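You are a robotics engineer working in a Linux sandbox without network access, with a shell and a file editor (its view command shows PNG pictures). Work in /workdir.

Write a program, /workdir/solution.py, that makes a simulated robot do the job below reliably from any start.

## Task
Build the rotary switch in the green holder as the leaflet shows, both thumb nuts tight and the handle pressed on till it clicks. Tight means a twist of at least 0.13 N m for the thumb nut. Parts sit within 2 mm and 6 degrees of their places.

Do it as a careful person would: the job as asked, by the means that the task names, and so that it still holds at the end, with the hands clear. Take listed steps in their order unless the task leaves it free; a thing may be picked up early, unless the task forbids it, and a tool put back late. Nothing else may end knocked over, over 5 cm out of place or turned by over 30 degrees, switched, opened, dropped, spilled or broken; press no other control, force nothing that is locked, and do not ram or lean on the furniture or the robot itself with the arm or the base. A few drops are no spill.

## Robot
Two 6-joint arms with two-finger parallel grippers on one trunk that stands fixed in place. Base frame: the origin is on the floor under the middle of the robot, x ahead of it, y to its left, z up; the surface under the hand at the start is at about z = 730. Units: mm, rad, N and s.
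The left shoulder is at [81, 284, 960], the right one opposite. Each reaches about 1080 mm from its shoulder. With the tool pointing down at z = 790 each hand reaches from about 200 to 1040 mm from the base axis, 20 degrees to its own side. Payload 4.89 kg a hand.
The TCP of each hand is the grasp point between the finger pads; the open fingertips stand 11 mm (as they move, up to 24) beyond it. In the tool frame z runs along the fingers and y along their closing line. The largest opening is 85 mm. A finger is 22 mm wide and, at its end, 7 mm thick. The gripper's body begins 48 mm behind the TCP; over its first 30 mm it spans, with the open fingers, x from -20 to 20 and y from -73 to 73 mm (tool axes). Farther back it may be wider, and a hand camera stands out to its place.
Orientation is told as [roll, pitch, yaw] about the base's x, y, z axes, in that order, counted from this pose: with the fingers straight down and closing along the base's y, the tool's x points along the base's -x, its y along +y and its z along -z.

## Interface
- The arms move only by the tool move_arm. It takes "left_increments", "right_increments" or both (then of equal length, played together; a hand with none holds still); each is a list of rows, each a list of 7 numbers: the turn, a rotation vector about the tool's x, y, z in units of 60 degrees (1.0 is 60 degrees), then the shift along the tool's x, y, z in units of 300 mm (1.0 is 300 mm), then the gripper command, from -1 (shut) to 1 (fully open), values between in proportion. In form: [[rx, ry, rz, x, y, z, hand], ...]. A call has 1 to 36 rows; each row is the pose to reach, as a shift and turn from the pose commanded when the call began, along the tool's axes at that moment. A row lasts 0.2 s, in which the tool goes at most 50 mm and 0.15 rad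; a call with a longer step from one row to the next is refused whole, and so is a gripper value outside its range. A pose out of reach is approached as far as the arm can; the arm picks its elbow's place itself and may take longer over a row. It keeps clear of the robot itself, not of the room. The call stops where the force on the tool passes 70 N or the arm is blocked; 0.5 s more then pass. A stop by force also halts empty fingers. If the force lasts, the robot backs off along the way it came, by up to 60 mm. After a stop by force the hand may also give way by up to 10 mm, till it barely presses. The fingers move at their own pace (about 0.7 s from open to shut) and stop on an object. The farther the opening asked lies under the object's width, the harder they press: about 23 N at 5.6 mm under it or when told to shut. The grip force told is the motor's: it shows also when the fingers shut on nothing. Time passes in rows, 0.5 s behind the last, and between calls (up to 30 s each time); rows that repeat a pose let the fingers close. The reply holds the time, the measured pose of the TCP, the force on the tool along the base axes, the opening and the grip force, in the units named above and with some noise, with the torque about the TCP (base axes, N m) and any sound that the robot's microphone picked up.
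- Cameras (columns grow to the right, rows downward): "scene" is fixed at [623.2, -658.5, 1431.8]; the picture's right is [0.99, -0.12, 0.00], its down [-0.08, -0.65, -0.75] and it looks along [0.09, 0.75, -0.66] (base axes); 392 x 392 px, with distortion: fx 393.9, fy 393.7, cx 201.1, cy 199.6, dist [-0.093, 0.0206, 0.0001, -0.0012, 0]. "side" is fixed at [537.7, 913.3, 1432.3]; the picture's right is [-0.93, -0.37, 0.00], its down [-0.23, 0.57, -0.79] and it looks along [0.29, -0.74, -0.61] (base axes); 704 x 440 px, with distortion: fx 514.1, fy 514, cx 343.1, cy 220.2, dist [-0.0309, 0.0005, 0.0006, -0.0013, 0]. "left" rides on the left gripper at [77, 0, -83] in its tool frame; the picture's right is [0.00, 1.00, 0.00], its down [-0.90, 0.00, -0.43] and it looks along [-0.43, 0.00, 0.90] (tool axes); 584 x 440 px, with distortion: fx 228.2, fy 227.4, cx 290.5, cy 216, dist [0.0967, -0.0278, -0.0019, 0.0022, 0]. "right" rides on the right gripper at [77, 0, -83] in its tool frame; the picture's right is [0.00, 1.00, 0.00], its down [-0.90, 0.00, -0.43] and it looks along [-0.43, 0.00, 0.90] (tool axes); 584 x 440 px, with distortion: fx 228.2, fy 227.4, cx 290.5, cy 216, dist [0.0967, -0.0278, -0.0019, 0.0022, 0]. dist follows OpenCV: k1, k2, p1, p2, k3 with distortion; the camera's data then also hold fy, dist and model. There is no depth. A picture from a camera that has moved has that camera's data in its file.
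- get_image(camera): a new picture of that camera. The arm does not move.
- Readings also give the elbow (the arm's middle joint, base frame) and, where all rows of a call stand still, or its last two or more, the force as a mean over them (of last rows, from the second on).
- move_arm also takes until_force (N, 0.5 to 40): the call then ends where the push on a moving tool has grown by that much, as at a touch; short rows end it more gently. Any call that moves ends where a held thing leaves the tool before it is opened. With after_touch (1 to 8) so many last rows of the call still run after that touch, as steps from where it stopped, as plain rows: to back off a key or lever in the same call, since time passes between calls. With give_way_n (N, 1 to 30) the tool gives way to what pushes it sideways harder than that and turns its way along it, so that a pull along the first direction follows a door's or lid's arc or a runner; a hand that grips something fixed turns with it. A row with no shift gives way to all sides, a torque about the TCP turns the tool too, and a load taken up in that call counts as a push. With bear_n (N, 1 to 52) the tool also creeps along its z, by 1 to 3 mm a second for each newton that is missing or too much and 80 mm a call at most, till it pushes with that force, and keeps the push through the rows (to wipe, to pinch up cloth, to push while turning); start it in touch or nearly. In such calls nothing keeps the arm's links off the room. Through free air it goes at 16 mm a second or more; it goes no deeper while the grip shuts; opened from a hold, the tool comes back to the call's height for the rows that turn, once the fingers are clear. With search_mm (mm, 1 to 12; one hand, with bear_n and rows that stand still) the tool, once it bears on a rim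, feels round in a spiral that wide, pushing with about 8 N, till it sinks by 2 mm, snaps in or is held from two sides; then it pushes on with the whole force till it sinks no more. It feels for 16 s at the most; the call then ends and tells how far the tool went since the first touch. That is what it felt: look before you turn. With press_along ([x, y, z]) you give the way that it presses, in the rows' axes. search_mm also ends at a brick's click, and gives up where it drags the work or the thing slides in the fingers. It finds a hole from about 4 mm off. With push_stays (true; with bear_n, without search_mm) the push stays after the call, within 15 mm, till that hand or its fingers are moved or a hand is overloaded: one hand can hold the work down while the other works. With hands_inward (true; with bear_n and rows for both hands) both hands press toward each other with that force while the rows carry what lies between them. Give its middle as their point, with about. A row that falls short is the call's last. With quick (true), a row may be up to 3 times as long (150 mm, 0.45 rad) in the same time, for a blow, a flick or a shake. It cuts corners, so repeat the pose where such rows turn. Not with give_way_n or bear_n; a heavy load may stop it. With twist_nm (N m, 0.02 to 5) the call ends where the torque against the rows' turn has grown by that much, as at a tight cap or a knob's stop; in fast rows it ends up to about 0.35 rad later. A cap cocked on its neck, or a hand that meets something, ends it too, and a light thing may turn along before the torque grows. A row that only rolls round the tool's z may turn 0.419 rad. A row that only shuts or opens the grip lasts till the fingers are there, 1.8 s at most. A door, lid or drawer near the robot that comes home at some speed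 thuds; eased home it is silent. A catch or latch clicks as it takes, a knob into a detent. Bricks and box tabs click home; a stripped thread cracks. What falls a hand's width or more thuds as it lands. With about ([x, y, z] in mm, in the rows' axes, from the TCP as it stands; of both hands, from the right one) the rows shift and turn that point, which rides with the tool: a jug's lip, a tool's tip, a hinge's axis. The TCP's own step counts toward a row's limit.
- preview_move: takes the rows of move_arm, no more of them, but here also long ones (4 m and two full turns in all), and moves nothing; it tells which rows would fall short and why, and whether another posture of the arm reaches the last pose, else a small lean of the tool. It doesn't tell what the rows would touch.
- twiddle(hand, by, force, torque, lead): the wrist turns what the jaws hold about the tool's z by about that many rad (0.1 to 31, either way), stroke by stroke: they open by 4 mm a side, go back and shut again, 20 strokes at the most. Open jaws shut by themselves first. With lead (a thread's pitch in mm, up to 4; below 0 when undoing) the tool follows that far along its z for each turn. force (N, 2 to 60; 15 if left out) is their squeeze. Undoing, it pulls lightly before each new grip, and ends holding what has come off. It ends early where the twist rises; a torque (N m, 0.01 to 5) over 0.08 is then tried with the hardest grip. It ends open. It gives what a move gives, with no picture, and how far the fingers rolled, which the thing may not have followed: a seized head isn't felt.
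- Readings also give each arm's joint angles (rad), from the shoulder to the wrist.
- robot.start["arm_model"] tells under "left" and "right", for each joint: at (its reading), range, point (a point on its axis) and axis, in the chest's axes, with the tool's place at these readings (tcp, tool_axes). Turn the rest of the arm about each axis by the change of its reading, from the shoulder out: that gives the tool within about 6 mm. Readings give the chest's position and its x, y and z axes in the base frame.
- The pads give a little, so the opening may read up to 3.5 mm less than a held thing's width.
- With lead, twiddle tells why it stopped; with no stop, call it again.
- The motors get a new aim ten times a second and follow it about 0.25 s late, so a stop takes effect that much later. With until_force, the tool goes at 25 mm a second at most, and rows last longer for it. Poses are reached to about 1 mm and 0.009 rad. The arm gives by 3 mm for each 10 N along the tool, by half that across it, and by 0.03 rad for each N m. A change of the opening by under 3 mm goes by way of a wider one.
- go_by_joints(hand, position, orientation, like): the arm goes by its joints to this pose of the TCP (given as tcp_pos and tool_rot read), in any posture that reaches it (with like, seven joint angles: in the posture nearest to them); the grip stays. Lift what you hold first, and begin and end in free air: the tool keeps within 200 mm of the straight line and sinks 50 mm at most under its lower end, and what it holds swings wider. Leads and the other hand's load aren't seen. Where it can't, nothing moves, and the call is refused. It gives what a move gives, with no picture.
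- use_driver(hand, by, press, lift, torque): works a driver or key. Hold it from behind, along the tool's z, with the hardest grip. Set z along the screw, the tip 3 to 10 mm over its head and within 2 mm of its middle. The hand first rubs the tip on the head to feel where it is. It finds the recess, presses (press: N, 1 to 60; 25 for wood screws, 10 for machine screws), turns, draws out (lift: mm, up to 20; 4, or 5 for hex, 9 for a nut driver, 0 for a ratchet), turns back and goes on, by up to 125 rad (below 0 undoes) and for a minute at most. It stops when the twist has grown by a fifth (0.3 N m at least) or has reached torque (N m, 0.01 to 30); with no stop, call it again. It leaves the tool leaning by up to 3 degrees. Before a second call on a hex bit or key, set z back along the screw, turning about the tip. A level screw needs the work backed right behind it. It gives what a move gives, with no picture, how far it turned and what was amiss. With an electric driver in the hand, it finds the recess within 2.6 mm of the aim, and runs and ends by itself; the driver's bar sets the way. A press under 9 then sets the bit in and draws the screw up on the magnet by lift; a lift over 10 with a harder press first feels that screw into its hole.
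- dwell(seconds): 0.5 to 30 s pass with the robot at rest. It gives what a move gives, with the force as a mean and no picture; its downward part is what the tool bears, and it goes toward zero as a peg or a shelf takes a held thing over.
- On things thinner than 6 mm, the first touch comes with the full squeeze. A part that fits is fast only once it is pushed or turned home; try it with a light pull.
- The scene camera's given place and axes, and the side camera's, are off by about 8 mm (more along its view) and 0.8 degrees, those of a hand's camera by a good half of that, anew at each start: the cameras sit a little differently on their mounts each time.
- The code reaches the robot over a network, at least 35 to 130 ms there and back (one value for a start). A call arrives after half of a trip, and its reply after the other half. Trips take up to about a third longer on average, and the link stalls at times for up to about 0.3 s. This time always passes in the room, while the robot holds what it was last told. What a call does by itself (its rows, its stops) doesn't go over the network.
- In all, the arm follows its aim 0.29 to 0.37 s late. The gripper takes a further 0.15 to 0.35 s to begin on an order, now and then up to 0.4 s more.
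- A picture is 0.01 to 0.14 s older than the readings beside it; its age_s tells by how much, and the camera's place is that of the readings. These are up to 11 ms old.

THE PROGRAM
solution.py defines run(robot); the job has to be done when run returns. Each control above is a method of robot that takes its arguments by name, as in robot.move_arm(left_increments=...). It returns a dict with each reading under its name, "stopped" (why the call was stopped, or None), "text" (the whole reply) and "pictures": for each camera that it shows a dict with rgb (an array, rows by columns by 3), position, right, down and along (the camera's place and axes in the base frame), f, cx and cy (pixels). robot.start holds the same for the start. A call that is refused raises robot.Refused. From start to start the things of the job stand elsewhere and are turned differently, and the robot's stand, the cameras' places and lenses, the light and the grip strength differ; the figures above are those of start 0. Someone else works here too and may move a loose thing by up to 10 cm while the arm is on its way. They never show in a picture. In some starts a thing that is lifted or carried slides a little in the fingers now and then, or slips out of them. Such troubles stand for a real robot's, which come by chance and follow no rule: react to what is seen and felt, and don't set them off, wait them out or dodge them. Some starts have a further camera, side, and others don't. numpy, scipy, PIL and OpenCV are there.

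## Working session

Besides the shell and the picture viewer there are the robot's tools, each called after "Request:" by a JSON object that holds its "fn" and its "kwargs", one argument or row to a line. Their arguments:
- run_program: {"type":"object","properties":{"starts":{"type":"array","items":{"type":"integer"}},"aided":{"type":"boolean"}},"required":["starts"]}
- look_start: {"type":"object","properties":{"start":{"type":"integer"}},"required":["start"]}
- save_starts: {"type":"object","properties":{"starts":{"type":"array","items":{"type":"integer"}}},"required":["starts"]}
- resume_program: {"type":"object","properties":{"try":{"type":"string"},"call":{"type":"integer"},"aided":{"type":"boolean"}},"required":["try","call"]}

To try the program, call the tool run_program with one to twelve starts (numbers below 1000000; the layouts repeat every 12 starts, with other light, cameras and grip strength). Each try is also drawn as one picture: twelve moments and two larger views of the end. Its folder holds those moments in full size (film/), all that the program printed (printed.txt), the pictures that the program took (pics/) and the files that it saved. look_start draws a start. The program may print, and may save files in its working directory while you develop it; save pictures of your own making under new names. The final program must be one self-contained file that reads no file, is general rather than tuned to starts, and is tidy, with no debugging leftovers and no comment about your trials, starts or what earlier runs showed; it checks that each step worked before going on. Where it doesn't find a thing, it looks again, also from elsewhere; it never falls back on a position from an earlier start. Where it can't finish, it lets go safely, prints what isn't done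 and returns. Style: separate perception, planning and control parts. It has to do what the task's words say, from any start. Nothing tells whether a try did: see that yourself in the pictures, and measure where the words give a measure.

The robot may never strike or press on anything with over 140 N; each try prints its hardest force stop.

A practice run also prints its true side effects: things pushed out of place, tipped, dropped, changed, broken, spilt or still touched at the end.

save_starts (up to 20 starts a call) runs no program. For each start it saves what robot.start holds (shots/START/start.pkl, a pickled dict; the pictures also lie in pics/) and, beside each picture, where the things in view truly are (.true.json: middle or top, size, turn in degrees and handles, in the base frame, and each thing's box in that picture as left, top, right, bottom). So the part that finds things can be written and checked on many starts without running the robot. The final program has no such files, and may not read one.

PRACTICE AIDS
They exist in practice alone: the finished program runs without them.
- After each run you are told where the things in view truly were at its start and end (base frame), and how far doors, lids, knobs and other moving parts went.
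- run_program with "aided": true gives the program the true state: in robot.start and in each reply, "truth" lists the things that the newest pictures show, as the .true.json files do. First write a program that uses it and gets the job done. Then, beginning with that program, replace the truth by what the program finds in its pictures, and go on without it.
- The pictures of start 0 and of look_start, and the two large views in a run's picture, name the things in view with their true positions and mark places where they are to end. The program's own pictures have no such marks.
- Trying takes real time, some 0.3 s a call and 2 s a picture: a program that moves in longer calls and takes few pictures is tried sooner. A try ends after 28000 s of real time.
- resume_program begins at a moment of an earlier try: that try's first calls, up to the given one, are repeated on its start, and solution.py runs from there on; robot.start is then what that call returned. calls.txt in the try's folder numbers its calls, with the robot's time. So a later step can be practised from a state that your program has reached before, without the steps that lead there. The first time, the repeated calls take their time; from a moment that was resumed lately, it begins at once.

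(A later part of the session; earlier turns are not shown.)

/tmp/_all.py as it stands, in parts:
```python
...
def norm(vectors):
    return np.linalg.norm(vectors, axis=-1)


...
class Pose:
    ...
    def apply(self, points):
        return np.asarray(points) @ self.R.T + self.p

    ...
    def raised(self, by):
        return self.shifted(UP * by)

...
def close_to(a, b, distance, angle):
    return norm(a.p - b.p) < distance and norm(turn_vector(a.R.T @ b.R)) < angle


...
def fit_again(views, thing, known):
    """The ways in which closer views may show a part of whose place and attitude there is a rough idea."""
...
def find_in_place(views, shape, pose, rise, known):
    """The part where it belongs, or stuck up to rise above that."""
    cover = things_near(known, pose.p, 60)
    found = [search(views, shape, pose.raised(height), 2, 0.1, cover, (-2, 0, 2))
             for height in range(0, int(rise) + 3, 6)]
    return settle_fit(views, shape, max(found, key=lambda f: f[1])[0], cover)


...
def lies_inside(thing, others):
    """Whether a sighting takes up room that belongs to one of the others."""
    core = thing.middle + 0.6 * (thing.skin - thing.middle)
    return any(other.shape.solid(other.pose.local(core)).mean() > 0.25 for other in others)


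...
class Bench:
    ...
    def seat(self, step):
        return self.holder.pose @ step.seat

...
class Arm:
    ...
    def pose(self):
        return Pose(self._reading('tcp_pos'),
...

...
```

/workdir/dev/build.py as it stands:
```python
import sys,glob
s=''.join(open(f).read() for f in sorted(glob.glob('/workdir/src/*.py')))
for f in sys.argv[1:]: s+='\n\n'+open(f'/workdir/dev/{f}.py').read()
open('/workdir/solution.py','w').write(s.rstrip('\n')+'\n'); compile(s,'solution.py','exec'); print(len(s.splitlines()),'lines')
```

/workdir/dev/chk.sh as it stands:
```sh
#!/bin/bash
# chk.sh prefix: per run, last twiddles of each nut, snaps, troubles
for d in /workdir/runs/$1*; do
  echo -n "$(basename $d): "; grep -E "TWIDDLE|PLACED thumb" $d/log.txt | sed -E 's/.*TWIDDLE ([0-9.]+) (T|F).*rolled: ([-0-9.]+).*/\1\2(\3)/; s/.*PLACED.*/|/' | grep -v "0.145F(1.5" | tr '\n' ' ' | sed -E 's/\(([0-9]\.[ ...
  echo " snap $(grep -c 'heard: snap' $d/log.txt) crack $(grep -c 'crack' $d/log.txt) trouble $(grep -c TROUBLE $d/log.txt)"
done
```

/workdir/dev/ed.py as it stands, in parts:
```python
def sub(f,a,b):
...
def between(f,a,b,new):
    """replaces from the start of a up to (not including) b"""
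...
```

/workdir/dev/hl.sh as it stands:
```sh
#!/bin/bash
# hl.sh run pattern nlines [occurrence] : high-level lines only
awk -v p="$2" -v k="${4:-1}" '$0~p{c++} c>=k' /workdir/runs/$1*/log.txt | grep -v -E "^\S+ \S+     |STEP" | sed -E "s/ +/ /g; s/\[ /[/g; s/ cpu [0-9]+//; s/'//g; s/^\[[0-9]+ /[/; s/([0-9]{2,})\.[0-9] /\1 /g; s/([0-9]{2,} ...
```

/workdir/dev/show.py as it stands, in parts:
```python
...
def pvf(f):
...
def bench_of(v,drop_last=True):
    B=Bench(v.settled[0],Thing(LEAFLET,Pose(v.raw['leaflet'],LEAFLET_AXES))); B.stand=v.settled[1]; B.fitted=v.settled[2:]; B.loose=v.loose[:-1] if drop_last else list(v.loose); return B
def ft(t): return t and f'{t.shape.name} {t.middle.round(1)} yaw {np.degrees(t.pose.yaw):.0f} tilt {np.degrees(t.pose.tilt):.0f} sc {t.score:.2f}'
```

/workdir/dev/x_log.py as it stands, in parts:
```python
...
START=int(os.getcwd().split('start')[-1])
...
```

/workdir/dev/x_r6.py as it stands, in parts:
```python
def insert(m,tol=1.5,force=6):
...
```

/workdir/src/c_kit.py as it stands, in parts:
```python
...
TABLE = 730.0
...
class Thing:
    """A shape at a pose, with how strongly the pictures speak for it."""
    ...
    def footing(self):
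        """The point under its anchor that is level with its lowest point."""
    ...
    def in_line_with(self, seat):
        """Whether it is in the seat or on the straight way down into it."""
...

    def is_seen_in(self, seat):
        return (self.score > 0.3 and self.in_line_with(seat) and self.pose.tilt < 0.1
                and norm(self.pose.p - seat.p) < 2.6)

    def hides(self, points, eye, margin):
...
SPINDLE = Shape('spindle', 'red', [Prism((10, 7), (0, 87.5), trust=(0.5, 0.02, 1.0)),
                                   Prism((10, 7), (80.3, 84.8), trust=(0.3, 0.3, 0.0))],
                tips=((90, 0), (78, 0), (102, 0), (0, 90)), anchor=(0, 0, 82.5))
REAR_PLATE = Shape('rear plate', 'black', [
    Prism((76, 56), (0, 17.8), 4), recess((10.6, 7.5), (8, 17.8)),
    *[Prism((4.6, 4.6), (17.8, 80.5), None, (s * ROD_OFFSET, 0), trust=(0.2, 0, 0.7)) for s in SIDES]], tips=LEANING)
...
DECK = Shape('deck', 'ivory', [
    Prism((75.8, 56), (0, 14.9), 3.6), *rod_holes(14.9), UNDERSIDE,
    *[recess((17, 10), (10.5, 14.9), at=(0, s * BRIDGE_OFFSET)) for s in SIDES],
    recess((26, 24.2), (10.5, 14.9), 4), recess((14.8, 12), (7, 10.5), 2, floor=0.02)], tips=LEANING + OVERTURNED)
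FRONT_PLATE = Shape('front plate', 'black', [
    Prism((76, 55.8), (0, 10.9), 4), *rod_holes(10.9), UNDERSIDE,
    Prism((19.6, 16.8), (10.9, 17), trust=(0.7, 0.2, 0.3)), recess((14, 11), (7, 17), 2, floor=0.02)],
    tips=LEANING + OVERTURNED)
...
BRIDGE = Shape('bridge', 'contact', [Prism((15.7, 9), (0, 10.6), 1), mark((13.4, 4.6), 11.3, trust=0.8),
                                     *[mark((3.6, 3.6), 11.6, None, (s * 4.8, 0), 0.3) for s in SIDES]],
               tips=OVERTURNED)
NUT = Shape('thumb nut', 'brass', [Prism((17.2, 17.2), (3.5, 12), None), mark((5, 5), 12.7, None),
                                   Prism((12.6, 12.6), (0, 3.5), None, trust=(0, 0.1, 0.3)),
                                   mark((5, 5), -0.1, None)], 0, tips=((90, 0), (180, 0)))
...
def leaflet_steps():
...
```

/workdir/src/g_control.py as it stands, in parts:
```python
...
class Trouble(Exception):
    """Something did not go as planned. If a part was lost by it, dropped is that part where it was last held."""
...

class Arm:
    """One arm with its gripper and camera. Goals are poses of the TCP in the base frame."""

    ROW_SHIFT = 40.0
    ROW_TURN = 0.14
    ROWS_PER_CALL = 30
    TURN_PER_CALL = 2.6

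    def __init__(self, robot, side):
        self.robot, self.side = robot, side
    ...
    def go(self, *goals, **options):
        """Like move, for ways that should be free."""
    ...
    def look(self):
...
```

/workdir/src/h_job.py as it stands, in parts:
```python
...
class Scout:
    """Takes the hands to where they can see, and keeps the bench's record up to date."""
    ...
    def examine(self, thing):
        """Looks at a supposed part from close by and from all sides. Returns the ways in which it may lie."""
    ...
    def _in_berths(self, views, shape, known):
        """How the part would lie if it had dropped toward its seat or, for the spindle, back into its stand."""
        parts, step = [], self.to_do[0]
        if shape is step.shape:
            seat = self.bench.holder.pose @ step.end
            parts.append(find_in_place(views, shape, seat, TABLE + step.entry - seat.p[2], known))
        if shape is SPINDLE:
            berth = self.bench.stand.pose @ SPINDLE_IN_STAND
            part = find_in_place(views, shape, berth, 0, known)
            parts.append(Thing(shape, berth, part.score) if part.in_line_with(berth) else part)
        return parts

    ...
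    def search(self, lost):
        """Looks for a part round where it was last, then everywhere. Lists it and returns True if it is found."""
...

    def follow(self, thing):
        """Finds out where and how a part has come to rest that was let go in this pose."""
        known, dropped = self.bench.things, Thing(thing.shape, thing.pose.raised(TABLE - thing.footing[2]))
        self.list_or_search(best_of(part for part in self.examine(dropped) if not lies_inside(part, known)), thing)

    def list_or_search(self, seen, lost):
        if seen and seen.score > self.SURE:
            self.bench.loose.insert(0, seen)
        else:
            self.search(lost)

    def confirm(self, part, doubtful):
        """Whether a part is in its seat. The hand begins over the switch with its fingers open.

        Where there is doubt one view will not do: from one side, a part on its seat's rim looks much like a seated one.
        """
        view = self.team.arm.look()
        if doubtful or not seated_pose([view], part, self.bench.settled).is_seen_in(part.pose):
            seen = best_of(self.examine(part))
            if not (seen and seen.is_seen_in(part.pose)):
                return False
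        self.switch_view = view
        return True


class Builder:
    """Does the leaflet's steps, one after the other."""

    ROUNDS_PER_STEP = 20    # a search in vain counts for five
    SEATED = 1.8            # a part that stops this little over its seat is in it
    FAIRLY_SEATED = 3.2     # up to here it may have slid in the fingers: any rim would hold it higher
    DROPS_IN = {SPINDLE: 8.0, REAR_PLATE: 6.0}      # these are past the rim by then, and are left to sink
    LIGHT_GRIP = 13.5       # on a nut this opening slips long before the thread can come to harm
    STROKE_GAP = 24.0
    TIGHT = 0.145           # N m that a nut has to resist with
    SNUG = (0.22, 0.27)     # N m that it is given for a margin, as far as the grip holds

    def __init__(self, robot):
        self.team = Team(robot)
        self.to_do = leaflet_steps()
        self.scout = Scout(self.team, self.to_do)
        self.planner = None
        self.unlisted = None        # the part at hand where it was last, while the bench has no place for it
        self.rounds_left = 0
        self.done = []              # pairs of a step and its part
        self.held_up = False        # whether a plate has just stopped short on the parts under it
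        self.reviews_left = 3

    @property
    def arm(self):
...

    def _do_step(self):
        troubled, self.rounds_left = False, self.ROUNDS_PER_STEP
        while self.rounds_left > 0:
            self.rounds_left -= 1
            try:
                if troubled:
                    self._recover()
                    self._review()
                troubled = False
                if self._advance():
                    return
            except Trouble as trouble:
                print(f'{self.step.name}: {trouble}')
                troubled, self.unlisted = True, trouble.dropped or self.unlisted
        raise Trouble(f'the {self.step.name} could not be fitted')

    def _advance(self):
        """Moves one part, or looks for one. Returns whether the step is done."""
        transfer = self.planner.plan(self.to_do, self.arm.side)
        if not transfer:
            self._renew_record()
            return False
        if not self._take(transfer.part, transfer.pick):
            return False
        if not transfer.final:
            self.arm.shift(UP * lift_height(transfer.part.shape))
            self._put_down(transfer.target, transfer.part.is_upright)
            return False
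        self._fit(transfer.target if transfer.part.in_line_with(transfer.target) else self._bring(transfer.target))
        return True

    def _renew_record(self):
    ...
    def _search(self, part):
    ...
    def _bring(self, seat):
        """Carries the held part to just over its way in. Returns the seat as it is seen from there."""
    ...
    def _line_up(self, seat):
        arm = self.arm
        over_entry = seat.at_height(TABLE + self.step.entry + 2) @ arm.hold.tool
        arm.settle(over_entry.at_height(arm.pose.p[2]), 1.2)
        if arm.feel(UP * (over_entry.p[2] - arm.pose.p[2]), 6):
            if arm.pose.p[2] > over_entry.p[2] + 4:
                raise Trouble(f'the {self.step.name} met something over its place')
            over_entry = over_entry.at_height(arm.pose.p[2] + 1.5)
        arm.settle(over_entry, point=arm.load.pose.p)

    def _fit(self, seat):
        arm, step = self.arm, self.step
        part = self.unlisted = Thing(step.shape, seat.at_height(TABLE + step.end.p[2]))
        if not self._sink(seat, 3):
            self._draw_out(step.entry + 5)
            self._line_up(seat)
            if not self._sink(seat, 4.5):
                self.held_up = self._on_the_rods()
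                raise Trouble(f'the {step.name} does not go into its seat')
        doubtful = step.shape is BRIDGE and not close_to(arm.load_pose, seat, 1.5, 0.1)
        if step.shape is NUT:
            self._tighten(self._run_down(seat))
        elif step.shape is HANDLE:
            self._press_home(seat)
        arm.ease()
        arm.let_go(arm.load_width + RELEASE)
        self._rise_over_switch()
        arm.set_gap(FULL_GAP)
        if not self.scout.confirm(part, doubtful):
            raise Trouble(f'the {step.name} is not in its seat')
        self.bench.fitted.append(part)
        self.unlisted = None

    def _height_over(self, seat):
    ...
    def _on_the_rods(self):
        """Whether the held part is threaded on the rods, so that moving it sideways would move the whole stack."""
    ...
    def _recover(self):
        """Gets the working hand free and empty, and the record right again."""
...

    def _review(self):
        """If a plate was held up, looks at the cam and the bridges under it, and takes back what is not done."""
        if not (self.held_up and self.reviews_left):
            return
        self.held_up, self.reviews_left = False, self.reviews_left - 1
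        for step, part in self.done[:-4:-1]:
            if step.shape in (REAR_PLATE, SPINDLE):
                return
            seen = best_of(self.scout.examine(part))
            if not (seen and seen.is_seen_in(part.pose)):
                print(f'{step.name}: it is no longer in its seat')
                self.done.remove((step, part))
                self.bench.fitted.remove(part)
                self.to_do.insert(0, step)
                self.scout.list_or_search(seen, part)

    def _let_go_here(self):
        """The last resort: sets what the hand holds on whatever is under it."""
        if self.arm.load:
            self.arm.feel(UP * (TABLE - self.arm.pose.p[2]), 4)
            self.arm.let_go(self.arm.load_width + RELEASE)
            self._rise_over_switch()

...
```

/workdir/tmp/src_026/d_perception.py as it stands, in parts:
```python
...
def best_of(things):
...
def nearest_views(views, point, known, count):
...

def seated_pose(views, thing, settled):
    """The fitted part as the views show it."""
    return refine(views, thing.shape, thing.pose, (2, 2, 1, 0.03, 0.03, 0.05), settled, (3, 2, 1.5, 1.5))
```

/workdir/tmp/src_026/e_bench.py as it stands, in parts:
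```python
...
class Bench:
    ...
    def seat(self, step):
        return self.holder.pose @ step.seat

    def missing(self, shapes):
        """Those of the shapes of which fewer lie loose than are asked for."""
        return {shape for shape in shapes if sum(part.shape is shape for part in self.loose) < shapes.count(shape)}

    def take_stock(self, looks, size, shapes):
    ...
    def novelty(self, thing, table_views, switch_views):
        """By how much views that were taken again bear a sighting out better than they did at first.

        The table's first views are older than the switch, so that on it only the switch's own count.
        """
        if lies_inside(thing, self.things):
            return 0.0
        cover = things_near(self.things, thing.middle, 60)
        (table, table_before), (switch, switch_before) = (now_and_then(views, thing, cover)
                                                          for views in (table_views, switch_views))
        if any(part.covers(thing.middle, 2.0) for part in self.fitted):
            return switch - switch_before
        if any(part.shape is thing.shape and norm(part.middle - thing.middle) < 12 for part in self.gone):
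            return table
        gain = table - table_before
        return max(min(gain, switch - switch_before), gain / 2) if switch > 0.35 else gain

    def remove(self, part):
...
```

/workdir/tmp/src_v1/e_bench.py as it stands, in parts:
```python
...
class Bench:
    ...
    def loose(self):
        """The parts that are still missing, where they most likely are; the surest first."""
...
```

```bash
cd /workdir/dev; ./chk.sh 028; for r in 10008 10019; do ./hl.sh 028_start$r "STEP bridge 4" 16 | cut -c1-210; echo; done; ./hl.sh 028_start10014 "STEP bridge 1" 14 | cut -c1-210; echo; grep -h -B1 -A1 "EXAMINE.*sc 1.00" ../runs/028*/log.txt | grep "EXAMINE bridge" | grep -v " 735" | sed -E "s/ +/ /g; s/\[ /[/g; s/ cpu [0-9]+//" | cut -c1-160
```

```text
028_start10008:  snap 0 crack 0 trouble 22
028_start10009: 0.145T(0.62) 0.22T(0.14) 0.27T(0.14) 0.145T(0.34) | 0.145T(0.27) 0.22T(0.31) 0.27T(1.08) 0.145T(0.01) |  snap 1 crack 0 trouble 0
028_start10010: 0.145T(0.0) 0.22T(0.15) 0.27T(0.15) 0.145T(0.01) | 0.145T(0.80) 0.22T(0.14) 0.27T(0.33) 0.145T(0.01) |  snap 1 crack 0 trouble 2
028_start10011: 0.145T(0.01) 0.22T(0.33) 0.27T(0.92) 0.145T(0.01) | 0.145T(0.45) 0.22T(0.52) 0.27T(0.01) 0.145T(0.15) |  snap 1 crack 0 trouble 3
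028_start10012: 0.145T(0.78) 0.22T(0.66) 0.27T(0.14) 0.145T(0.01) | 0.145T(0.69) 0.22T(0.90) 0.27T(1.23) 0.145T(0.01) |  snap 1 crack 0 trouble 1
028_start10013: 0.145T(0.27) 0.22T(0.34) 0.27F(1.50) 0.145T(0.0) | 0.145T(0.01) 0.22T(0.01) 0.27F(1.50) 0.145T(0.15) |  snap 1 crack 0 trouble 1
028_start10014: 0.145T(0.45) 0.22T(0.01) 0.27T(0.01) 0.145T(0.14) | 0.145T(0.62) 0.22T(0.27) 0.27T(0.15) 0.145T(0.01) |  snap 1 crack 0 trouble 1
028_start10015: 0.145T(0.47) 0.22T(0.15) 0.27T(0.15) 0.145T(0.15) | 0.145T(0.62) 0.22T(0.15) 0.27T(0.33) 0.145T(0.01) |  snap 1 crack 0 trouble 1
028_start10016: 0.145T(0.45) 0.22T(0.14) 0.27T(0.22) 0.145T(0.14) | 0.145T(0.62) 0.22T(0.27) 0.27T(0.31) 0.145T(0.34) |  snap 1 crack 0 trouble 0
028_start10017: 0.145T(0.01) 0.22T(0.24) 0.27T(0.96) 0.145T(0.96) | 0.145T(0.27) 0.22T(0.96) 0.27F(1.50) 0.145T(0.0) |  snap 1 crack 0 trouble 0
028_start10018: 0.145T(0.64) 0.22F(1.50) 0.27F(1.50) 0.145T(0.01) | 0.145T(0.62) 0.22T(0.24) 0.27F(1.50) 0.145T(0.36) |  snap 1 crack 0 trouble 0
028_start10019:  snap 0 crack 0 trouble 20
[756] TAKE bridge [766 355 735] yaw 20 tilt 0 sc 0.58 left w 16 open 38 lean [0 0.] cost 0.3
[762] SEEN (bridge, [0.21 0.25 0 ] [-0 -0 -0.38], 0.66)
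[820] EXAMINE bridge [822 104 788] yaw -90 tilt 0 sc 1.00 -> bridge [819 106 789 ] yaw 90 tilt 0 sc 0.51
[820] TROUBLE the bridge 4 is not in its seat
[820] RECOVER
[835] SEARCH bridge [822 104 788] yaw -90 tilt 0 sc 1.00
[882] FALLEN 9 [bridge [820 106 788] yaw 91 tilt 0 sc 0.58, bridge [858 106 789 ] yaw 90 tilt 0 sc 0.54, bridge [695 -175 735] yaw 90 tilt 116 sc 0.26]
[934] EXAMINE bridge [695 -175 735] yaw 90 tilt 116 sc 0.26 -> bridge [695 -175 734] yaw 90 tilt 116 sc 0.19
[934] FOUND None merit 0.00
[1026] FALLEN 24 [bridge [820 106 789 ] yaw 91 tilt 0 sc 0.56, bridge [858 106 788] yaw 90 tilt 0 sc 0.50, bridge [689 -0.6 738] yaw -11 tilt 68 sc 0.40]
[1079] EXAMINE bridge [689 -0.6 738] yaw -11 tilt 68 sc 0.40 -> bridge [691 -0.1 739] yaw -12 tilt 68 sc 0.05
[1116] EXAMINE bridge [863 460 734] yaw 0 tilt 90 sc 0.37 -> bridge [862 459 734] yaw -1 tilt 90 sc 0.03
[1146] EXAMINE bridge [806 460 734] yaw 0 tilt 90 sc 0.35 -> bridge [805 459 734] yaw -0 tilt 90 sc 0.02
[1146] FOUND None merit 0.00
[1290] STOCK again 10 bridge [729 531 735] yaw -108 tilt 0 sc 0.25
[1290] TAKE bridge [641 -96 735] yaw 66 tilt 0 sc 0.55 left w 16 open 38 lean [-0 -0.] cost 0.0

[593] TAKE bridge [824 -100 735] yaw 66 tilt 0 sc 0.64 right w 16 open 38 lean [0 0.] cost 0.5
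[598] SEEN (bridge, [0.23 0.36 -0 ] [-0 0 -0.22], 0.68)
[660] EXAMINE bridge [772 4 788] yaw -90 tilt 0 sc 1.00 -> bridge [771 6.8 789] yaw 91 tilt 0 sc 0.59
[660] TROUBLE the bridge 4 is not in its seat
[660] RECOVER
[674] SEARCH bridge [772 4 788] yaw -90 tilt 0 sc 1.00
[713] FALLEN 3 [bridge [873 -27 735] yaw 69 tilt 180 sc 0.67, bridge [771 6.7 789 ] yaw 90 tilt 0 sc 0.65, bridge [804 1.3 795] yaw 90 tilt 180 sc 0.08]
[713] FOUND None merit 0.00
[828] FALLEN 15 [bridge [873 -27 735] yaw 68 tilt 0 sc 0.65, bridge [771 6.7 789] yaw 93 tilt 0 sc 0.62, bridge [983 304 758 ] yaw 79 tilt 90 sc 0.47]
[883] EXAMINE bridge [654 54 735] yaw -90 tilt 119 sc 0.33 -> bridge [654 54 733] yaw -90 tilt 119 sc 0.14
[913] EXAMINE bridge [803 -11 804] yaw -75 tilt 90 sc 0.28 -> bridge [794 -4.4 811] yaw -171 tilt 90 sc 0.13
[956] EXAMINE bridge [640 270 738] yaw -12 tilt 68 sc 0.32 -> bridge [640 271 734] yaw -15 tilt 68 sc 0.08
[956] FOUND None merit 0.00
[1104] STOCK again 10 bridge [932 282 735] yaw 66 tilt 0 sc 0.21
[1104] TAKE bridge [917 -332 735] yaw -53 tilt 0 sc 0.67 right w 16 open 38 lean [-0 0.] cost 0.8
[1152] SEEN (bridge, [-0.15 0.2 0 ] [-0 -0 0.92], 0.74)

[358] TAKE bridge [706 182 735] yaw 9 tilt 0 sc 0.72 left w 16 open 38 lean [0 -0.] cost 0.3
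[363] SEEN (bridge, [-0.21 -0.25 -0 ] [-0 -0 -0.6], 0.73)
[424] EXAMINE bridge [659 54 773] yaw 90 tilt 0 sc 1.00 -> bridge [657 53 774] yaw 90 tilt 0 sc 0.56
[424] TROUBLE the bridge 1 is not in its seat
[424] RECOVER
[434] SEARCH bridge [659 54 773] yaw 90 tilt 0 sc 1.00
[473] FALLEN 6 [bridge [620 53 770] yaw 89 tilt 90 sc 0.55, bridge [747 392 741] yaw 169 tilt 90 sc 0.54, bridge [657 53 773] yaw 89 tilt 0 sc 0.51]
[518] EXAMINE bridge [657 53 773] yaw 89 tilt 0 sc 0.51 -> bridge [657 53 774] yaw 91 tilt 0 sc 0.53
[518] FOUND bridge [657 53 774] yaw 91 tilt 0 sc 0.53 merit 0.48
[518] TAKE bridge [657 53 774] yaw 91 tilt 0 sc 0.53 right w 16 open 22 lean [-0 -0.] cost 0.0
[569] EXAMINE bridge [658 54 773] yaw 90 tilt 0 sc 1.00 -> bridge [657 53 774] yaw 92 tilt 0 sc 0.56
[569] TAKE bridge [711 152 735] yaw 75 tilt 0 sc 0.69 right w 16 open 38 lean [-0 0.] cost 0.5
[585] SEEN (bridge, [0.44 0.41 -0 ] [0 -0 -0.56], 0.74)
[625] PLACED bridge [-0.67 -0.1 -0.25] [-0.36 -0.13 0.44] 0.63

[166 454] EXAMINE bridge [860.2 105.4 773.8] yaw 90 tilt 0 sc 1.00 -> bridge [859.9 103.2 774.3] yaw 92 tilt 0 sc 0.54
[312 820] EXAMINE bridge [822.6 104.8 788.8] yaw -90 tilt 0 sc 1.00 -> bridge [819.8 106.5 789. ] yaw 90 tilt 0 sc 0.51
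[187 485] EXAMINE bridge [808.9 54.5 773.8] yaw 90 tilt 0 sc 1.00 -> bridge [807.5 53.3 774. ] yaw 90 tilt 0 sc 0.53
[375 919] EXAMINE bridge [809.3 54.7 803.8] yaw 90 tilt 0 sc 1.00 -> bridge [807.8 54.2 803.6] yaw 89 tilt 0 sc 0.61
[177 486] EXAMINE bridge [810. 155.4 773.8] yaw -90 tilt 0 sc 1.00 -> bridge [810.1 155.1 774.2] yaw 90 tilt 0 sc 0.59
[167 431] EXAMINE bridge [772.3 -45.1 773.8] yaw -90 tilt 0 sc 1.00 -> bridge [770.3 -46.4 774.1] yaw -90 tilt 0 sc 0.62
[283 686] EXAMINE bridge [771.8 -45.3 788.8] yaw -90 tilt 0 sc 1.00 -> bridge [772.3 -45.3 788.9] yaw 89 tilt 0 sc 0.61
[273 692] EXAMINE bridge [759.9 5.4 788.8] yaw 90 tilt 0 sc 1.00 -> bridge [759.4 4.7 789.1] yaw 91 tilt 0 sc 0.54
[176 424] EXAMINE bridge [659.9 54.9 773.8] yaw 90 tilt 0 sc 1.00 -> bridge [657.4 53.5 774.1] yaw 90 tilt 0 sc 0.56
[218 569] EXAMINE bridge [658.9 54.9 773.8] yaw 90 tilt 0 sc 1.00 -> bridge [657.4 53.7 774.2] yaw 92 tilt 0 sc 0.56
[318 778] EXAMINE bridge [659.9 53.7 788.8] yaw 90 tilt 0 sc 1.00 -> bridge [658.5 55. 789.1] yaw 90 tilt 0 sc 0.59
[299 661] EXAMINE bridge [772.5 4.1 788.8] yaw -90 tilt 0 sc 1.00 -> bridge [771.2 3.7 789.3] yaw -91 tilt 0 sc 0.60
[167 440] EXAMINE bridge [810.4 105.3 773.8] yaw -90 tilt 0 sc 1.00 -> bridge [810.3 104.8 774.1] yaw -91 tilt 0 sc 0.55
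[163 430] EXAMINE bridge [810.3 3.9 773.8] yaw 90 tilt 0 sc 1.00 -> bridge [810.7 6.4 773.8] yaw -92 tilt 0 sc 0.53
[269 660] EXAMINE bridge [772.4 4. 788.8] yaw -90 tilt 0 sc 1.00 -> bridge [771.5 6.8 789.1] yaw 91 tilt 0 sc 0.59
```

```bash
cd /workdir/dev; cat > t_tmp.py <<'E'
from show import *
steps={s.name.replace(' ',''):s for s in leaflet_steps()}
for d in sorted(glob.glob('/workdir/runs/028*')):
    fs=sorted(glob.glob(d+'/v/*bridge[135]_*'))
    for i,f in enumerate(fs):
        if f.endswith('confirm.pkl') and i+4<len(fs) and all(x.endswith('examine.pkl') for x in fs[i+1:i+5]):
            ex=[pvf(x) for x in fs[i+1:i+5]]; B=bench_of(ex[0]); n=int(f.split('bridge')[-1][0])
            B.fitted.append(Thing(BRIDGE,B.seat(steps[f'bridge{n}'])))
            st=steps[f'bridge{n+1}']; seat=B.seat(st); known=B.things
            r=fit_again(ex,Thing(BRIDGE,seat),known)+[find_in_place(ex,BRIDGE,seat,4.5,known)]
            print(d[-5:],n,[(f'{t.score:.2f}',(t.middle-seat.apply(BRIDGE.middle)).round().astype(int).tolist(),round(np.degrees(t.pose.tilt)),lies_inside(t,known)) for t in r])
E
python t_tmp.py; grep -B6 -A12 "fell short" ../runs/028_start10015/log.txt | sed -E 's/ T \[[^]]*\]//; s/ +/ /g; s/\[ /[/g' | cut -c1-230
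```

```text
10008 1 [('0.43', [2, -1, -4], 81, True), ('0.08', [0, 3, 0], 5, False), ('0.22', [-1, -3, -1], 0, False)]
10009 1 [('0.33', [-1, 0, -6], 91, True), ('0.09', [-1, 1, -2], 21, False), ('0.15', [-1, 2, -1], 0, False)]
10009 5 [('0.18', [-1, 1, -6], 90, True), ('0.04', [0, 1, 1], 0, False), ('0.17', [-3, -2, -2], 0, True)]
10011 1 [('0.30', [1, 2, -3], 79, True), ('0.09', [0, -2, 1], 0, False), ('0.22', [1, 1, -3], 20, True)]
10013 3 [('0.50', [1, -1, -5], 90, True), ('0.11', [1, -1, -3], 23, False), ('0.26', [1, 0, -5], 5, True)]
10014 1 [('0.57', [-1, 0, -5], 90, True), ('0.10', [0, -1, -4], 22, True), ('0.26', [-2, -2, -4], 0, True)]
10014 1 [('0.46', [0, -1, -4], 90, True), ('0.18', [-1, 2, -1], 0, False), ('0.16', [-1, 3, -1], 0, False)]
10014 3 [('0.46', [1, 1, -4], 90, True), ('0.26', [0, 1, -5], 2, True), ('0.24', [0, 1, -5], 3, True)]
10017 1 [('0.46', [1, -1, -5], 90, True), ('0.19', [2, -2, 1], 25, False), ('0.21', [2, -2, 0], 28, False)]
10019 1 [('0.52', [1, 0, -5], 90, True), ('0.02', [1, 1, 0], 0, False), ('0.26', [1, 1, -6], 2, True)]
[643 1574] LOOK 084_markingplate_confirm
[643 1574] PLACED marking plate [-0.7 -0.56 -0.09] [-0.25 -0.62 -1.38] 0.75
[643 1574] STEP handle cpu 127
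[643 1574] TAKE handle [682.8 -271. 742.5] yaw -54 tilt 0 sc 0.66 right w 13.0 open 35 lean [-0. -0.] cost 0.9 cpu 127
[644 1581] l park/travel 30 p [453.9 445.2 1043.1] F [0.5 0.1 -0.6] gap 85.2 0.1 
[645 1583] l park/travel 8 p [429.7 477.1 1049.7] F [0.8 0.4 -0.1] gap 85.2 0.1 
[645 1583] TROUBLE the left hand did not get through (it fell short)
[645 1583] RECOVER
[646 1584] l let_go/set_gap 1 p [429.7 477.1 1049.8] F [-0.2 0.6 -0.4] gap 85.2 0.1 
[647 1586] l _recover/shift 5 p [419.3 470.5 1079.5] F [-0.5 -0.3 0. ] gap 85.2 0.1 
[647 1586] STEP handle cpu 127
[647 1586] TAKE handle [682.8 -271. 742.5] yaw -54 tilt 0 sc 0.66 right w 13.0 open 35 lean [-0. -0.] cost 0.9 cpu 127
[648 1589] l park/travel 11 p [419. 470. 1049.1] F [-0.5 -0.2 -0.1] gap 85.2 0.0 
[649 1596] r _take/travel 29 p [679.9 -272.1 801.2] F [0.2 -0.2 -0.2] gap 35.7 0.0 
[650 1596] LOOK 085_handle_look_at
[650 1596] SEEN ('handle', '[0.24 -0.58 -0. ] [0. 0. 0.7]', 0.62)
[651 1597] r _take/settle 1 p [683.3 -272. 805.3] F [0.5 0. 0.5] gap 35.7 0.1 
[652 1598] r _take/settle 1 p [682. -270.8 803.2] F [-0.9 0.1 -0.3] gap 35.7 0.1 
[653 1601] r _take/feel 3 {'until_force': 6} p [682.3 -273.6 764.8] F [0. -0.3 0.5] gap 35.7 0.0 
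```

```bash
cd /workdir/dev; cat > t_ed.py <<'E'
from ed import *
sub('c_kit.py','''    def is_seen_in(self, seat):
        return (self.score > 0.3 and self.in_line_with(seat) and self.pose.tilt < 0.1
                and norm(self.pose.p - seat.p) < 2.6)
''','''    def is_seated_in(self, seat):
        """Its height tells: the parts under it have some play sideways."""
        return self.in_line_with(seat) and self.pose.tilt < 0.1 and abs(self.pose.p[2] - seat.p[2]) < 2.2
''')
sub('e_bench.py','''        return self.holder.pose @ step.seat

''','''        return self.holder.pose @ step.seat

    def end(self, step):
        return self.holder.pose @ step.end

''')
sub('e_bench.py','''        The table's first views are older than the switch, so that on it only the switch's own count.
''','''        The table's first views are older than the switch, so that on it only the switch's own count.
        Where those are blind, a sighting has to speak for itself.
''')
sub('e_bench.py','''            return switch - switch_before
''','''            return switch - switch_before if nearest_views(switch_views, thing.middle, cover, 1) else thing.score - 0.3
''')
sub('h_job.py','seat = self.bench.holder.pose @ step.end\n','seat = self.bench.end(step)\n')
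between('h_job.py','    def follow(self, thing):','class Builder:','''    def follow(self, thing):
        """Finds out where and how a part has come to rest that was let go in this pose."""
        if not self.list_best(self.examine(Thing(thing.shape, thing.pose.raised(TABLE - thing.footing[2])))):
            self.search(thing)

    def list_best(self, sightings):
        """Lists the best of a part's sightings among the loose things, if it is sure. Returns whether it is."""
        seen = best_of(part for part in sightings if not lies_inside(part, self.bench.things))
        if seen and seen.score > self.SURE:
            self.bench.loose.insert(0, seen)
        return seen in self.bench.loose

    def glance_at(self, part):
        """Whether one view from over the switch shows a part just where it was put. The fingers are open."""
        view = self.team.arm.look()
        seen = seated_pose([view], part, self.bench.settled)
        return view, seen.score > 0.3 and close_to(seen.pose, part.pose, 2.6, 0.1)

    def confirm(self, part, doubtful):
        """Whether the step's part is in its seat. The hand begins over the switch with its fingers open.

        Where there is doubt one view will not do: from one side, a part on its seat's rim looks much like a seated one.
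        """
        view = self.team.arm.look()
        seen = seated_pose([view], part, self.bench.settled)
        if doubtful or seen.score < 0.3 or not close_to(seen.pose, part.pose, 2.6, 0.1):
            sightings = self.examine(part)
            if not show_seated(sightings, self.bench.end(self.to_do[0])):
                if not self.list_best(sightings):
                    self.search(part)
                return False
        self.switch_view = view
        return True


''')
between('h_job.py','    def glance_at(self, part):','    def confirm(self, part, doubtful):','')
sub('d_perception.py','''def seated_pose(views, thing, settled):''','''def show_seated(sightings, seat):
    """Whether the best of a part's sightings has it in the seat."""
    seen = best_of(sightings)
    return bool(seen and seen.score > 0.3 and seen.is_seated_in(seat))


def seated_pose(views, thing, settled):''')
sub('h_job.py','''        self._fit(transfer.target if transfer.part.in_line_with(transfer.target) else self._bring(transfer.target))
        return True
''','''        in_line = transfer.part.in_line_with(transfer.target)
        return self._fit(transfer.target if in_line else self._bring(transfer.target))
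''')
sub('h_job.py','''    def _fit(self, seat):
''','''    def _fit(self, seat):
        """Puts the held part into the seat under it and lets go. Returns whether it is then seen to be in."""
''')
sub('h_job.py','''                self.held_up = self._on_the_rods()
                raise Trouble(f'the {step.name} does not go into its seat')
''','''                raise Blocked(f'the {step.name} does not go into its seat')
''')
sub('h_job.py','''raise Trouble(f'the {self.step.name} met something over its place')''','''raise Blocked(f'the {self.step.name} met something over its place')''')
sub('h_job.py','''        if not self.scout.confirm(part, doubtful):
            raise Trouble(f'the {step.name} is not in its seat')
        self.bench.fitted.append(part)
        self.unlisted = None
''','''        if self.scout.confirm(part, doubtful):
            self.bench.fitted.append(part)
        else:
            print(f'{step.name}: it is not in its seat')
        self.unlisted = None
        return part in self.bench.fitted
''')
between('h_job.py','    def _review(self):','    def _let_go_here(self):','''    def _review(self):
        """Looks for what blocks the step's part: a like one in its seat, or an unseated one on the deck under it."""
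        step, bench = self.step, self.bench
        if not step.shape.is_plate:
            self.scout.list_best(self.scout.examine(Thing(step.shape, bench.end(step))))
        elif step.shape in (DECK, FRONT_PLATE):
            for earlier, part in self.done[:-4:-1]:
                if earlier.shape not in (REAR_PLATE, SPINDLE):
                    self._check_again(earlier, part)

    def _check_again(self, step, part):
        """Takes a step back if its part is not in its seat after all."""
        sightings = self.scout.examine(part)
        if not show_seated(sightings, self.bench.end(step)):
            print(f'{step.name}: it is no longer in its seat')
            self.done.remove((step, part))
            self.bench.fitted.remove(part)
            self.to_do.insert(0, step)
            if not self.scout.list_best(sightings):
                self._search(part)

''')
between('h_job.py','    def _do_step(self):','    def _advance(self):','''    def _do_step(self):
        last_trouble, self.rounds_left = None, self.ROUNDS_PER_STEP
        while self.rounds_left > 0:
            self.rounds_left -= 1
            try:
                if last_trouble:
                    self._recover()
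                if isinstance(last_trouble, Blocked) and self.reviews_left:
                    self.reviews_left -= 1
                    self._review()
                last_trouble = None
                if self._advance():
                    return
            except Trouble as trouble:
                print(f'{self.step.name}: {trouble}')
                last_trouble, self.unlisted = trouble, trouble.dropped or self.unlisted
        raise Trouble(f'the {self.step.name} could not be fitted')

''')
sub('h_job.py','''        self.held_up = False        # whether a plate has just stopped short on the parts under it
        self.reviews_left = 3
''','''        self.reviews_left = 6
''')
sub('g_control.py','''class Arm:
''','''class Blocked(Trouble):
    """Something keeps the held part from its seat."""


class Arm:
''')
E
python t_ed.py; python build.py x_log; sed -n '/def follow/,/^class Builder/p' ../src/h_job.py; grep -n "is_seen_in" ../src/*.py
```

```text
2527 lines
    def follow(self, thing):
        """Finds out where and how a part has come to rest that was let go in this pose."""
        if not self.list_best(self.examine(Thing(thing.shape, thing.pose.raised(TABLE - thing.footing[2])))):
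            self.search(thing)

    def list_best(self, sightings):
        """Lists the best of a part's sightings among the loose things, if it is sure. Returns whether it is."""
        seen = best_of(part for part in sightings if not lies_inside(part, self.bench.things))
        if seen and seen.score > self.SURE:
            self.bench.loose.insert(0, seen)
        return seen in self.bench.loose

    def confirm(self, part, doubtful):
        """Whether the step's part is in its seat. The hand begins over the switch with its fingers open.

        Where there is doubt one view will not do: from one side, a part on its seat's rim looks much like a seated one.
        """
        view = self.team.arm.look()
        seen = seated_pose([view], part, self.bench.settled)
        if doubtful or seen.score < 0.3 or not close_to(seen.pose, part.pose, 2.6, 0.1):
            sightings = self.examine(part)
            if not show_seated(sightings, self.bench.end(self.to_do[0])):
                if not self.list_best(sightings):
                    self.search(part)
                return False
        self.switch_view = view
        return True


class Builder:
```

```bash
cd /workdir/dev; cat > t_ed.py <<'E'
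from ed import *
sub('h_job.py','''        if not step.shape.is_plate:
            self.scout.list_best(''','''        if step.shape in (BRIDGE, NUT):
            self.scout.list_best(''')
E
python t_ed.py
cat > x_mis.py <<'E'
# dev: once deny that bridge 2 is seated; even starts forget it, odd starts search for it
MIS={'n':0}
_cf=Scout.confirm
def _cf1(s,part,d):
    if s.to_do[0].name=='bridge 2' and not MIS['n']:
        MIS['n']=1
        if START%2: s.search(part)
        return False
    return _cf(s,part,d)
Scout.confirm=_cf1
_ds=Builder._do_step
def _ds1(s):
    if s.step.name=='yellow cam': raise RuntimeError('test ends')
    return _ds(s)
Builder._do_step=_ds1
E
python build.py x_log x_mis
```

```text
2544 lines
```

Request:
{"fn": "run_program", "kwargs": {
  "starts": [10008,10019]
}}

```text
start 10008: the program ran to its end; ended at 751 s after 277 calls; force stops 0; side effects: none; picture: runs/029_start10008/film.png
truly, at the start (base frame, mm): rear plate middle [935.0, 50.0, 771.0], turned 5.0 degrees; flat spindle middle [955.0, -30.0, 778.0], turned -90.0 degrees; contact deck middle [708.0, 185.0, 737.0], turned 130.0 degrees; red cam middle [969.0, 144.0, 735.0], turned 146.0 degrees; contact bridge middle [766.0, 355.0, 735.0], turned 19.0 degrees; contact bridge middle [891.0, -202.0, 735.0], turned -154.0 degrees; contact deck middle [830.0, 462.0, 737.0], turned 13.0 degrees; yellow cam middle [689.0, 9.0, 735.0], turned -154.0 degrees; contact bridge middle [699.0, -164.0, 735.0], turned -95.0 degrees; contact bridge middle [985.0, -131.0, 735.0], turned 76.0 degrees; contact deck middle [882.0, 282.0, 737.0], turned -133.0 degrees; blue cam middle [833.0, -7.0, 735.0], turned -33.0 degrees; contact bridge middle [754.0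, -15.0, 735.0], turned 95.0 degrees; contact bridge middle [641.0, -97.0, 735.0], turned 67.0 degrees; front plate middle [976.0, 531.0, 738.0], turned -42.0 degrees; marking plate middle [582.0, 276.0, 734.0], turned -152.0 degrees
truly, at the end (base frame, mm): rear plate middle [840.0, 105.0, 781.0], turned -90.0 degrees; flat spindle middle [840.0, 105.0, 789.0], turned -90.0 degrees; contact deck middle [708.0, 185.0, 737.0], turned 130.0 degrees; red cam middle [841.0, 105.0, 774.0], turned -90.0 degrees; contact bridge middle [766.0, 355.0, 735.0], turned 19.0 degrees; contact deck middle [841.0, 105.0, 780.0], turned -90.0 degrees; yellow cam middle [689.0, 9.0, 735.0], turned -154.0 degrees; contact bridge middle [631.0, 106.0, 735.0], turned 91.0 degrees; contact bridge middle [985.0, -131.0, 735.0], turned 76.0 degrees; contact deck middle [841.0, 105.0, 765.0], turned 90.0 degrees; blue cam middle [833.0, -7.0, 735.0], turned -33.0 degrees; contact bridge middle [860.0, 105.0, 774.0], turned -91.0 degrees; contact bridge middle [641.0, -97.0, 735.0], turned 67.0 degrees; front plate middle [976.0, 531.0, 738.0], turned -42.0 degrees; marking plate middle [582.0, 276.0, 734.0], turned -152.0 degrees; thumb nut middle [807.0, -54.0, 736.0], turned -1.0 degrees
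bridge 2: it is not in its seat
bridge 2: the bridge 2 met something over its place
Giving up: test ends. Not done: yellow cam, bridge 3, bridge 4, deck 3, blue cam, bridge 5, bridge 6, front plate, thumb nut 1, thumb nut 2, marking plate, handle.

start 10019: the program ran to its end; ended at 748 s after 279 calls; force stops 0; side effects: none; picture: runs/029_start10019/film.png
truly, at the start (base frame, mm): rear plate middle [620.0, 74.0, 771.0], turned 92.0 degrees; flat spindle middle [905.0, -130.0, 778.0], turned -90.0 degrees; contact deck middle [619.0, 270.0, 737.0], turned -19.0 degrees; red cam middle [908.0, -195.0, 735.0], turned -133.0 degrees; contact bridge middle [687.0, -258.0, 735.0], turned 86.0 degrees; contact bridge middle [917.0, -332.0, 735.0], turned 126.0 degrees; contact deck middle [755.0, 184.0, 737.0], turned 57.0 degrees; yellow cam middle [779.0, -425.0, 735.0], turned 93.0 degrees; contact bridge middle [756.0, -206.0, 735.0], turned -177.0 degrees; contact bridge middle [824.0, -100.0, 735.0], turned 65.0 degrees; contact deck middle [972.0, 306.0, 737.0], turned -101.0 degrees; blue cam middle [647.0, -237.0, 735.0], turned -17.0 degrees; contact bridge middle [699.0, -60.0, 735.0], turned 167.0 degrees; contact bridge middle [873.0, -27.0, 735.0], turned -112.0 degrees; front plate middle [909.0, 95.0, 738.0], turned -68.0 degrees; marking plate middle [915.0, 210.0, 734.0], turned 123.0 degrees
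truly, at the end (base frame, mm): rear plate middle [790.0, 5.0, 781.0], turned 90.0 degrees; flat spindle middle [790.0, 5.0, 789.0], turned -90.0 degrees; contact deck middle [791.0, 6.0, 780.0], turned -90.0 degrees; red cam middle [791.0, 5.0, 774.0], turned -90.0 degrees; contact bridge middle [810.0, 4.0, 774.0], turned -90.0 degrees; contact bridge middle [917.0, -332.0, 735.0], turned 126.0 degrees; contact deck middle [791.0, 5.0, 765.0], turned -90.0 degrees; yellow cam middle [779.0, -425.0, 735.0], turned 93.0 degrees; contact bridge middle [756.0, -206.0, 735.0], turned -177.0 degrees; contact bridge middle [824.0, -100.0, 735.0], turned 65.0 degrees; contact deck middle [972.0, 306.0, 737.0], turned -101.0 degrees; blue cam middle [647.0, -237.0, 735.0], turned -17.0 degrees; contact bridge middle [772.0, 5.0, 774.0], turned 90.0 degrees; contact bridge middle [873.0, -27.0, 735.0], turned -112.0 degrees; front plate middle [909.0, 95.0, 738.0], turned -68.0 degrees; marking plate middle [915.0, 210.0, 734.0], turned 123.0 degrees
bridge 2: it is not in its seat
deck 2: the deck left the fingers
Giving up: test ends. Not done: yellow cam, bridge 3, bridge 4, deck 3, blue cam, bridge 5, bridge 6, front plate, thumb nut 1, thumb nut 2, marking plate, handle.
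```

```bash
cd /workdir/dev; for r in 10008 10019; do ./hl.sh 029_start$r "STEP bridge 2" 22 | grep -v -E "SEEN|File|\^|self\.|try" | cut -c1-170; echo; done
```

```text
[409] TAKE bridge [891 -201 735] yaw 27 tilt 0 sc 0.65 right w 16 open 38 lean [0.05 -0.09] cost 4.6
[458] TAKE bridge [699 -164 735] yaw -95 tilt 0 sc 0.65 left w 16 open 38 lean [-0 -0.] cost 0.8
[479] SEARCH bridge [699 -164 735] yaw -95 tilt 0 sc 0.65
[517] FALLEN 7 [bridge [823 105 774] yaw 90 tilt 0 sc 0.65, bridge [860 105 774] yaw 90 tilt 0 sc 0.53, bridge [679 -94 735] yaw 83 tilt 0 sc 0.52]
[569] EXAMINE bridge [679 -94 735] yaw 83 tilt 0 sc 0.52 -> bridge [679 -94 735] yaw 84 tilt 0 sc 0.59
[569] FOUND bridge [679 -94 735] yaw 84 tilt 0 sc 0.59 merit 0.55
[569] TAKE bridge [679 -94 735] yaw 84 tilt 0 sc 0.59 left w 16 open 38 lean [-0 0.] cost 0.8
[608] TROUBLE the bridge 2 met something over its place
[608] RECOVER
[611] PUT [630 105 730 ] yaw 90 tilt 0 False
[645] EXAMINE bridge [630 105 735] yaw 90 tilt 0 sc 1.00 -> bridge [631 105 735] yaw 91 tilt 0 sc 0.57
[675] EXAMINE bridge [821 105 773] yaw 90 tilt 0 sc 1.00 -> bridge [822 105 774] yaw 90 tilt 0 sc 0.53
[675] TAKE bridge [822 105 774] yaw 90 tilt 0 sc 0.53 left w 16 open 22 lean [0 -0.] cost 0.0
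[706] PLACED bridge [0.15 1.18 0.08] [-0.95 0.2 0.48] 0.54
[706] TAKE deck [830 462 737] yaw 13 tilt 0 sc 0.68 left w 56 open 78 lean [0 -0.] cost 0.0
[740] PLACED deck [-0.59 0.68 0.1 ] [-0.15 -0.07 0.16] 0.7
[740] EXC Traceback (most recent call last):

[434] TAKE bridge [699 -60 735] yaw -13 tilt 0 sc 0.71 right w 16 open 38 lean [0 0.] cost 0.2
[480] SEARCH bridge [771 3.6 773] yaw -90 tilt 0 sc 1.00
[523] FALLEN 5 [bridge [771 4.4 774] yaw 90 tilt 0 sc 0.61, bridge [809 3.1 773] yaw 90 tilt 0 sc 0.45, bridge [920 193 735] yaw 16 tilt 0 sc 0.33]
[571] EXAMINE bridge [771 4.4 774] yaw 90 tilt 0 sc 0.61 -> bridge [771 4.5 773] yaw 89 tilt 0 sc 0.61
[571] FOUND bridge [771 4.5 773] yaw 89 tilt 0 sc 0.61 merit 0.46
[571] TAKE bridge [771 4.5 773] yaw 89 tilt 0 sc 0.61 left w 16 open 22 lean [0 -0.] cost 0.0
[604] PLACED bridge [0.02 0.32 -0.19] [-0.12 -0.06 0.31] 0.59
[604] TAKE deck [619 269 737] yaw 161 tilt 0 sc 0.67 left w 56 open 78 lean [0 0.] cost 0.1
[620] TROUBLE the deck left the fingers
[622] RECOVER
[626] SEARCH deck [646 223 767] yaw -31 tilt 0 sc 1.00
[650] FALLEN 8 [deck [620 276 737] yaw 164 tilt 0 sc 0.68, deck [924 315 748] yaw 90 tilt 25 sc 0.27, deck [644 269 737] yaw 164 tilt 0 sc 0.20]
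[696] EXAMINE deck [620 276 737] yaw 164 tilt 0 sc 0.68 -> deck [620 276 737] yaw -16 tilt 0 sc 0.66
[696] FOUND deck [620 276 737] yaw -16 tilt 0 sc 0.66 merit 0.67
[696] TAKE deck [620 276 737] yaw -16 tilt 0 sc 0.66 left w 56 open 78 lean [0 -0.] cost 0.1
[737] PLACED deck [-1.27 0.89 0.23] [0.24 -0.58 0.12] 0.73
[737] EXC Traceback (most recent call last):
```

```bash
cd /workdir/dev; python build.py x_log; wc -l ../solution.py ../src/*.py; ls /workdir; cat chk.sh
```

```text
2527 lines
  2527 ../solution.py
    14 ../src/a_head.py
   174 ../src/b_geometry.py
   384 ../src/c_kit.py
   590 ../src/d_perception.py
   119 ../src/e_bench.py
   373 ../src/f_planning.py
   250 ../src/g_control.py
   528 ../src/h_job.py
  4959 total
data
dev
pics
runs
shots
solution.py
src
start0
tmp
#!/bin/bash
# chk.sh prefix: per run, last twiddles of each nut, snaps, troubles
for d in /workdir/runs/$1*; do
  echo -n "$(basename $d): "; grep -E "TWIDDLE|PLACED thumb" $d/log.txt | sed -E 's/.*TWIDDLE ([0-9.]+) (T|F).*rolled: ([-0-9.]+).*/\1\2(\3)/; s/.*PLACED.*/|/' | grep -v "0.145F(1.5" | tr '\n' ' ' | sed -E 's/\(([0-9]\.[0-9]{1,2})[0-9]*\)/(\1)/g'
  echo " snap $(grep -c 'heard: snap' $d/log.txt) crack $(grep -c 'crack' $d/log.txt) trouble $(grep -c TROUBLE $d/log.txt)"
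done
```

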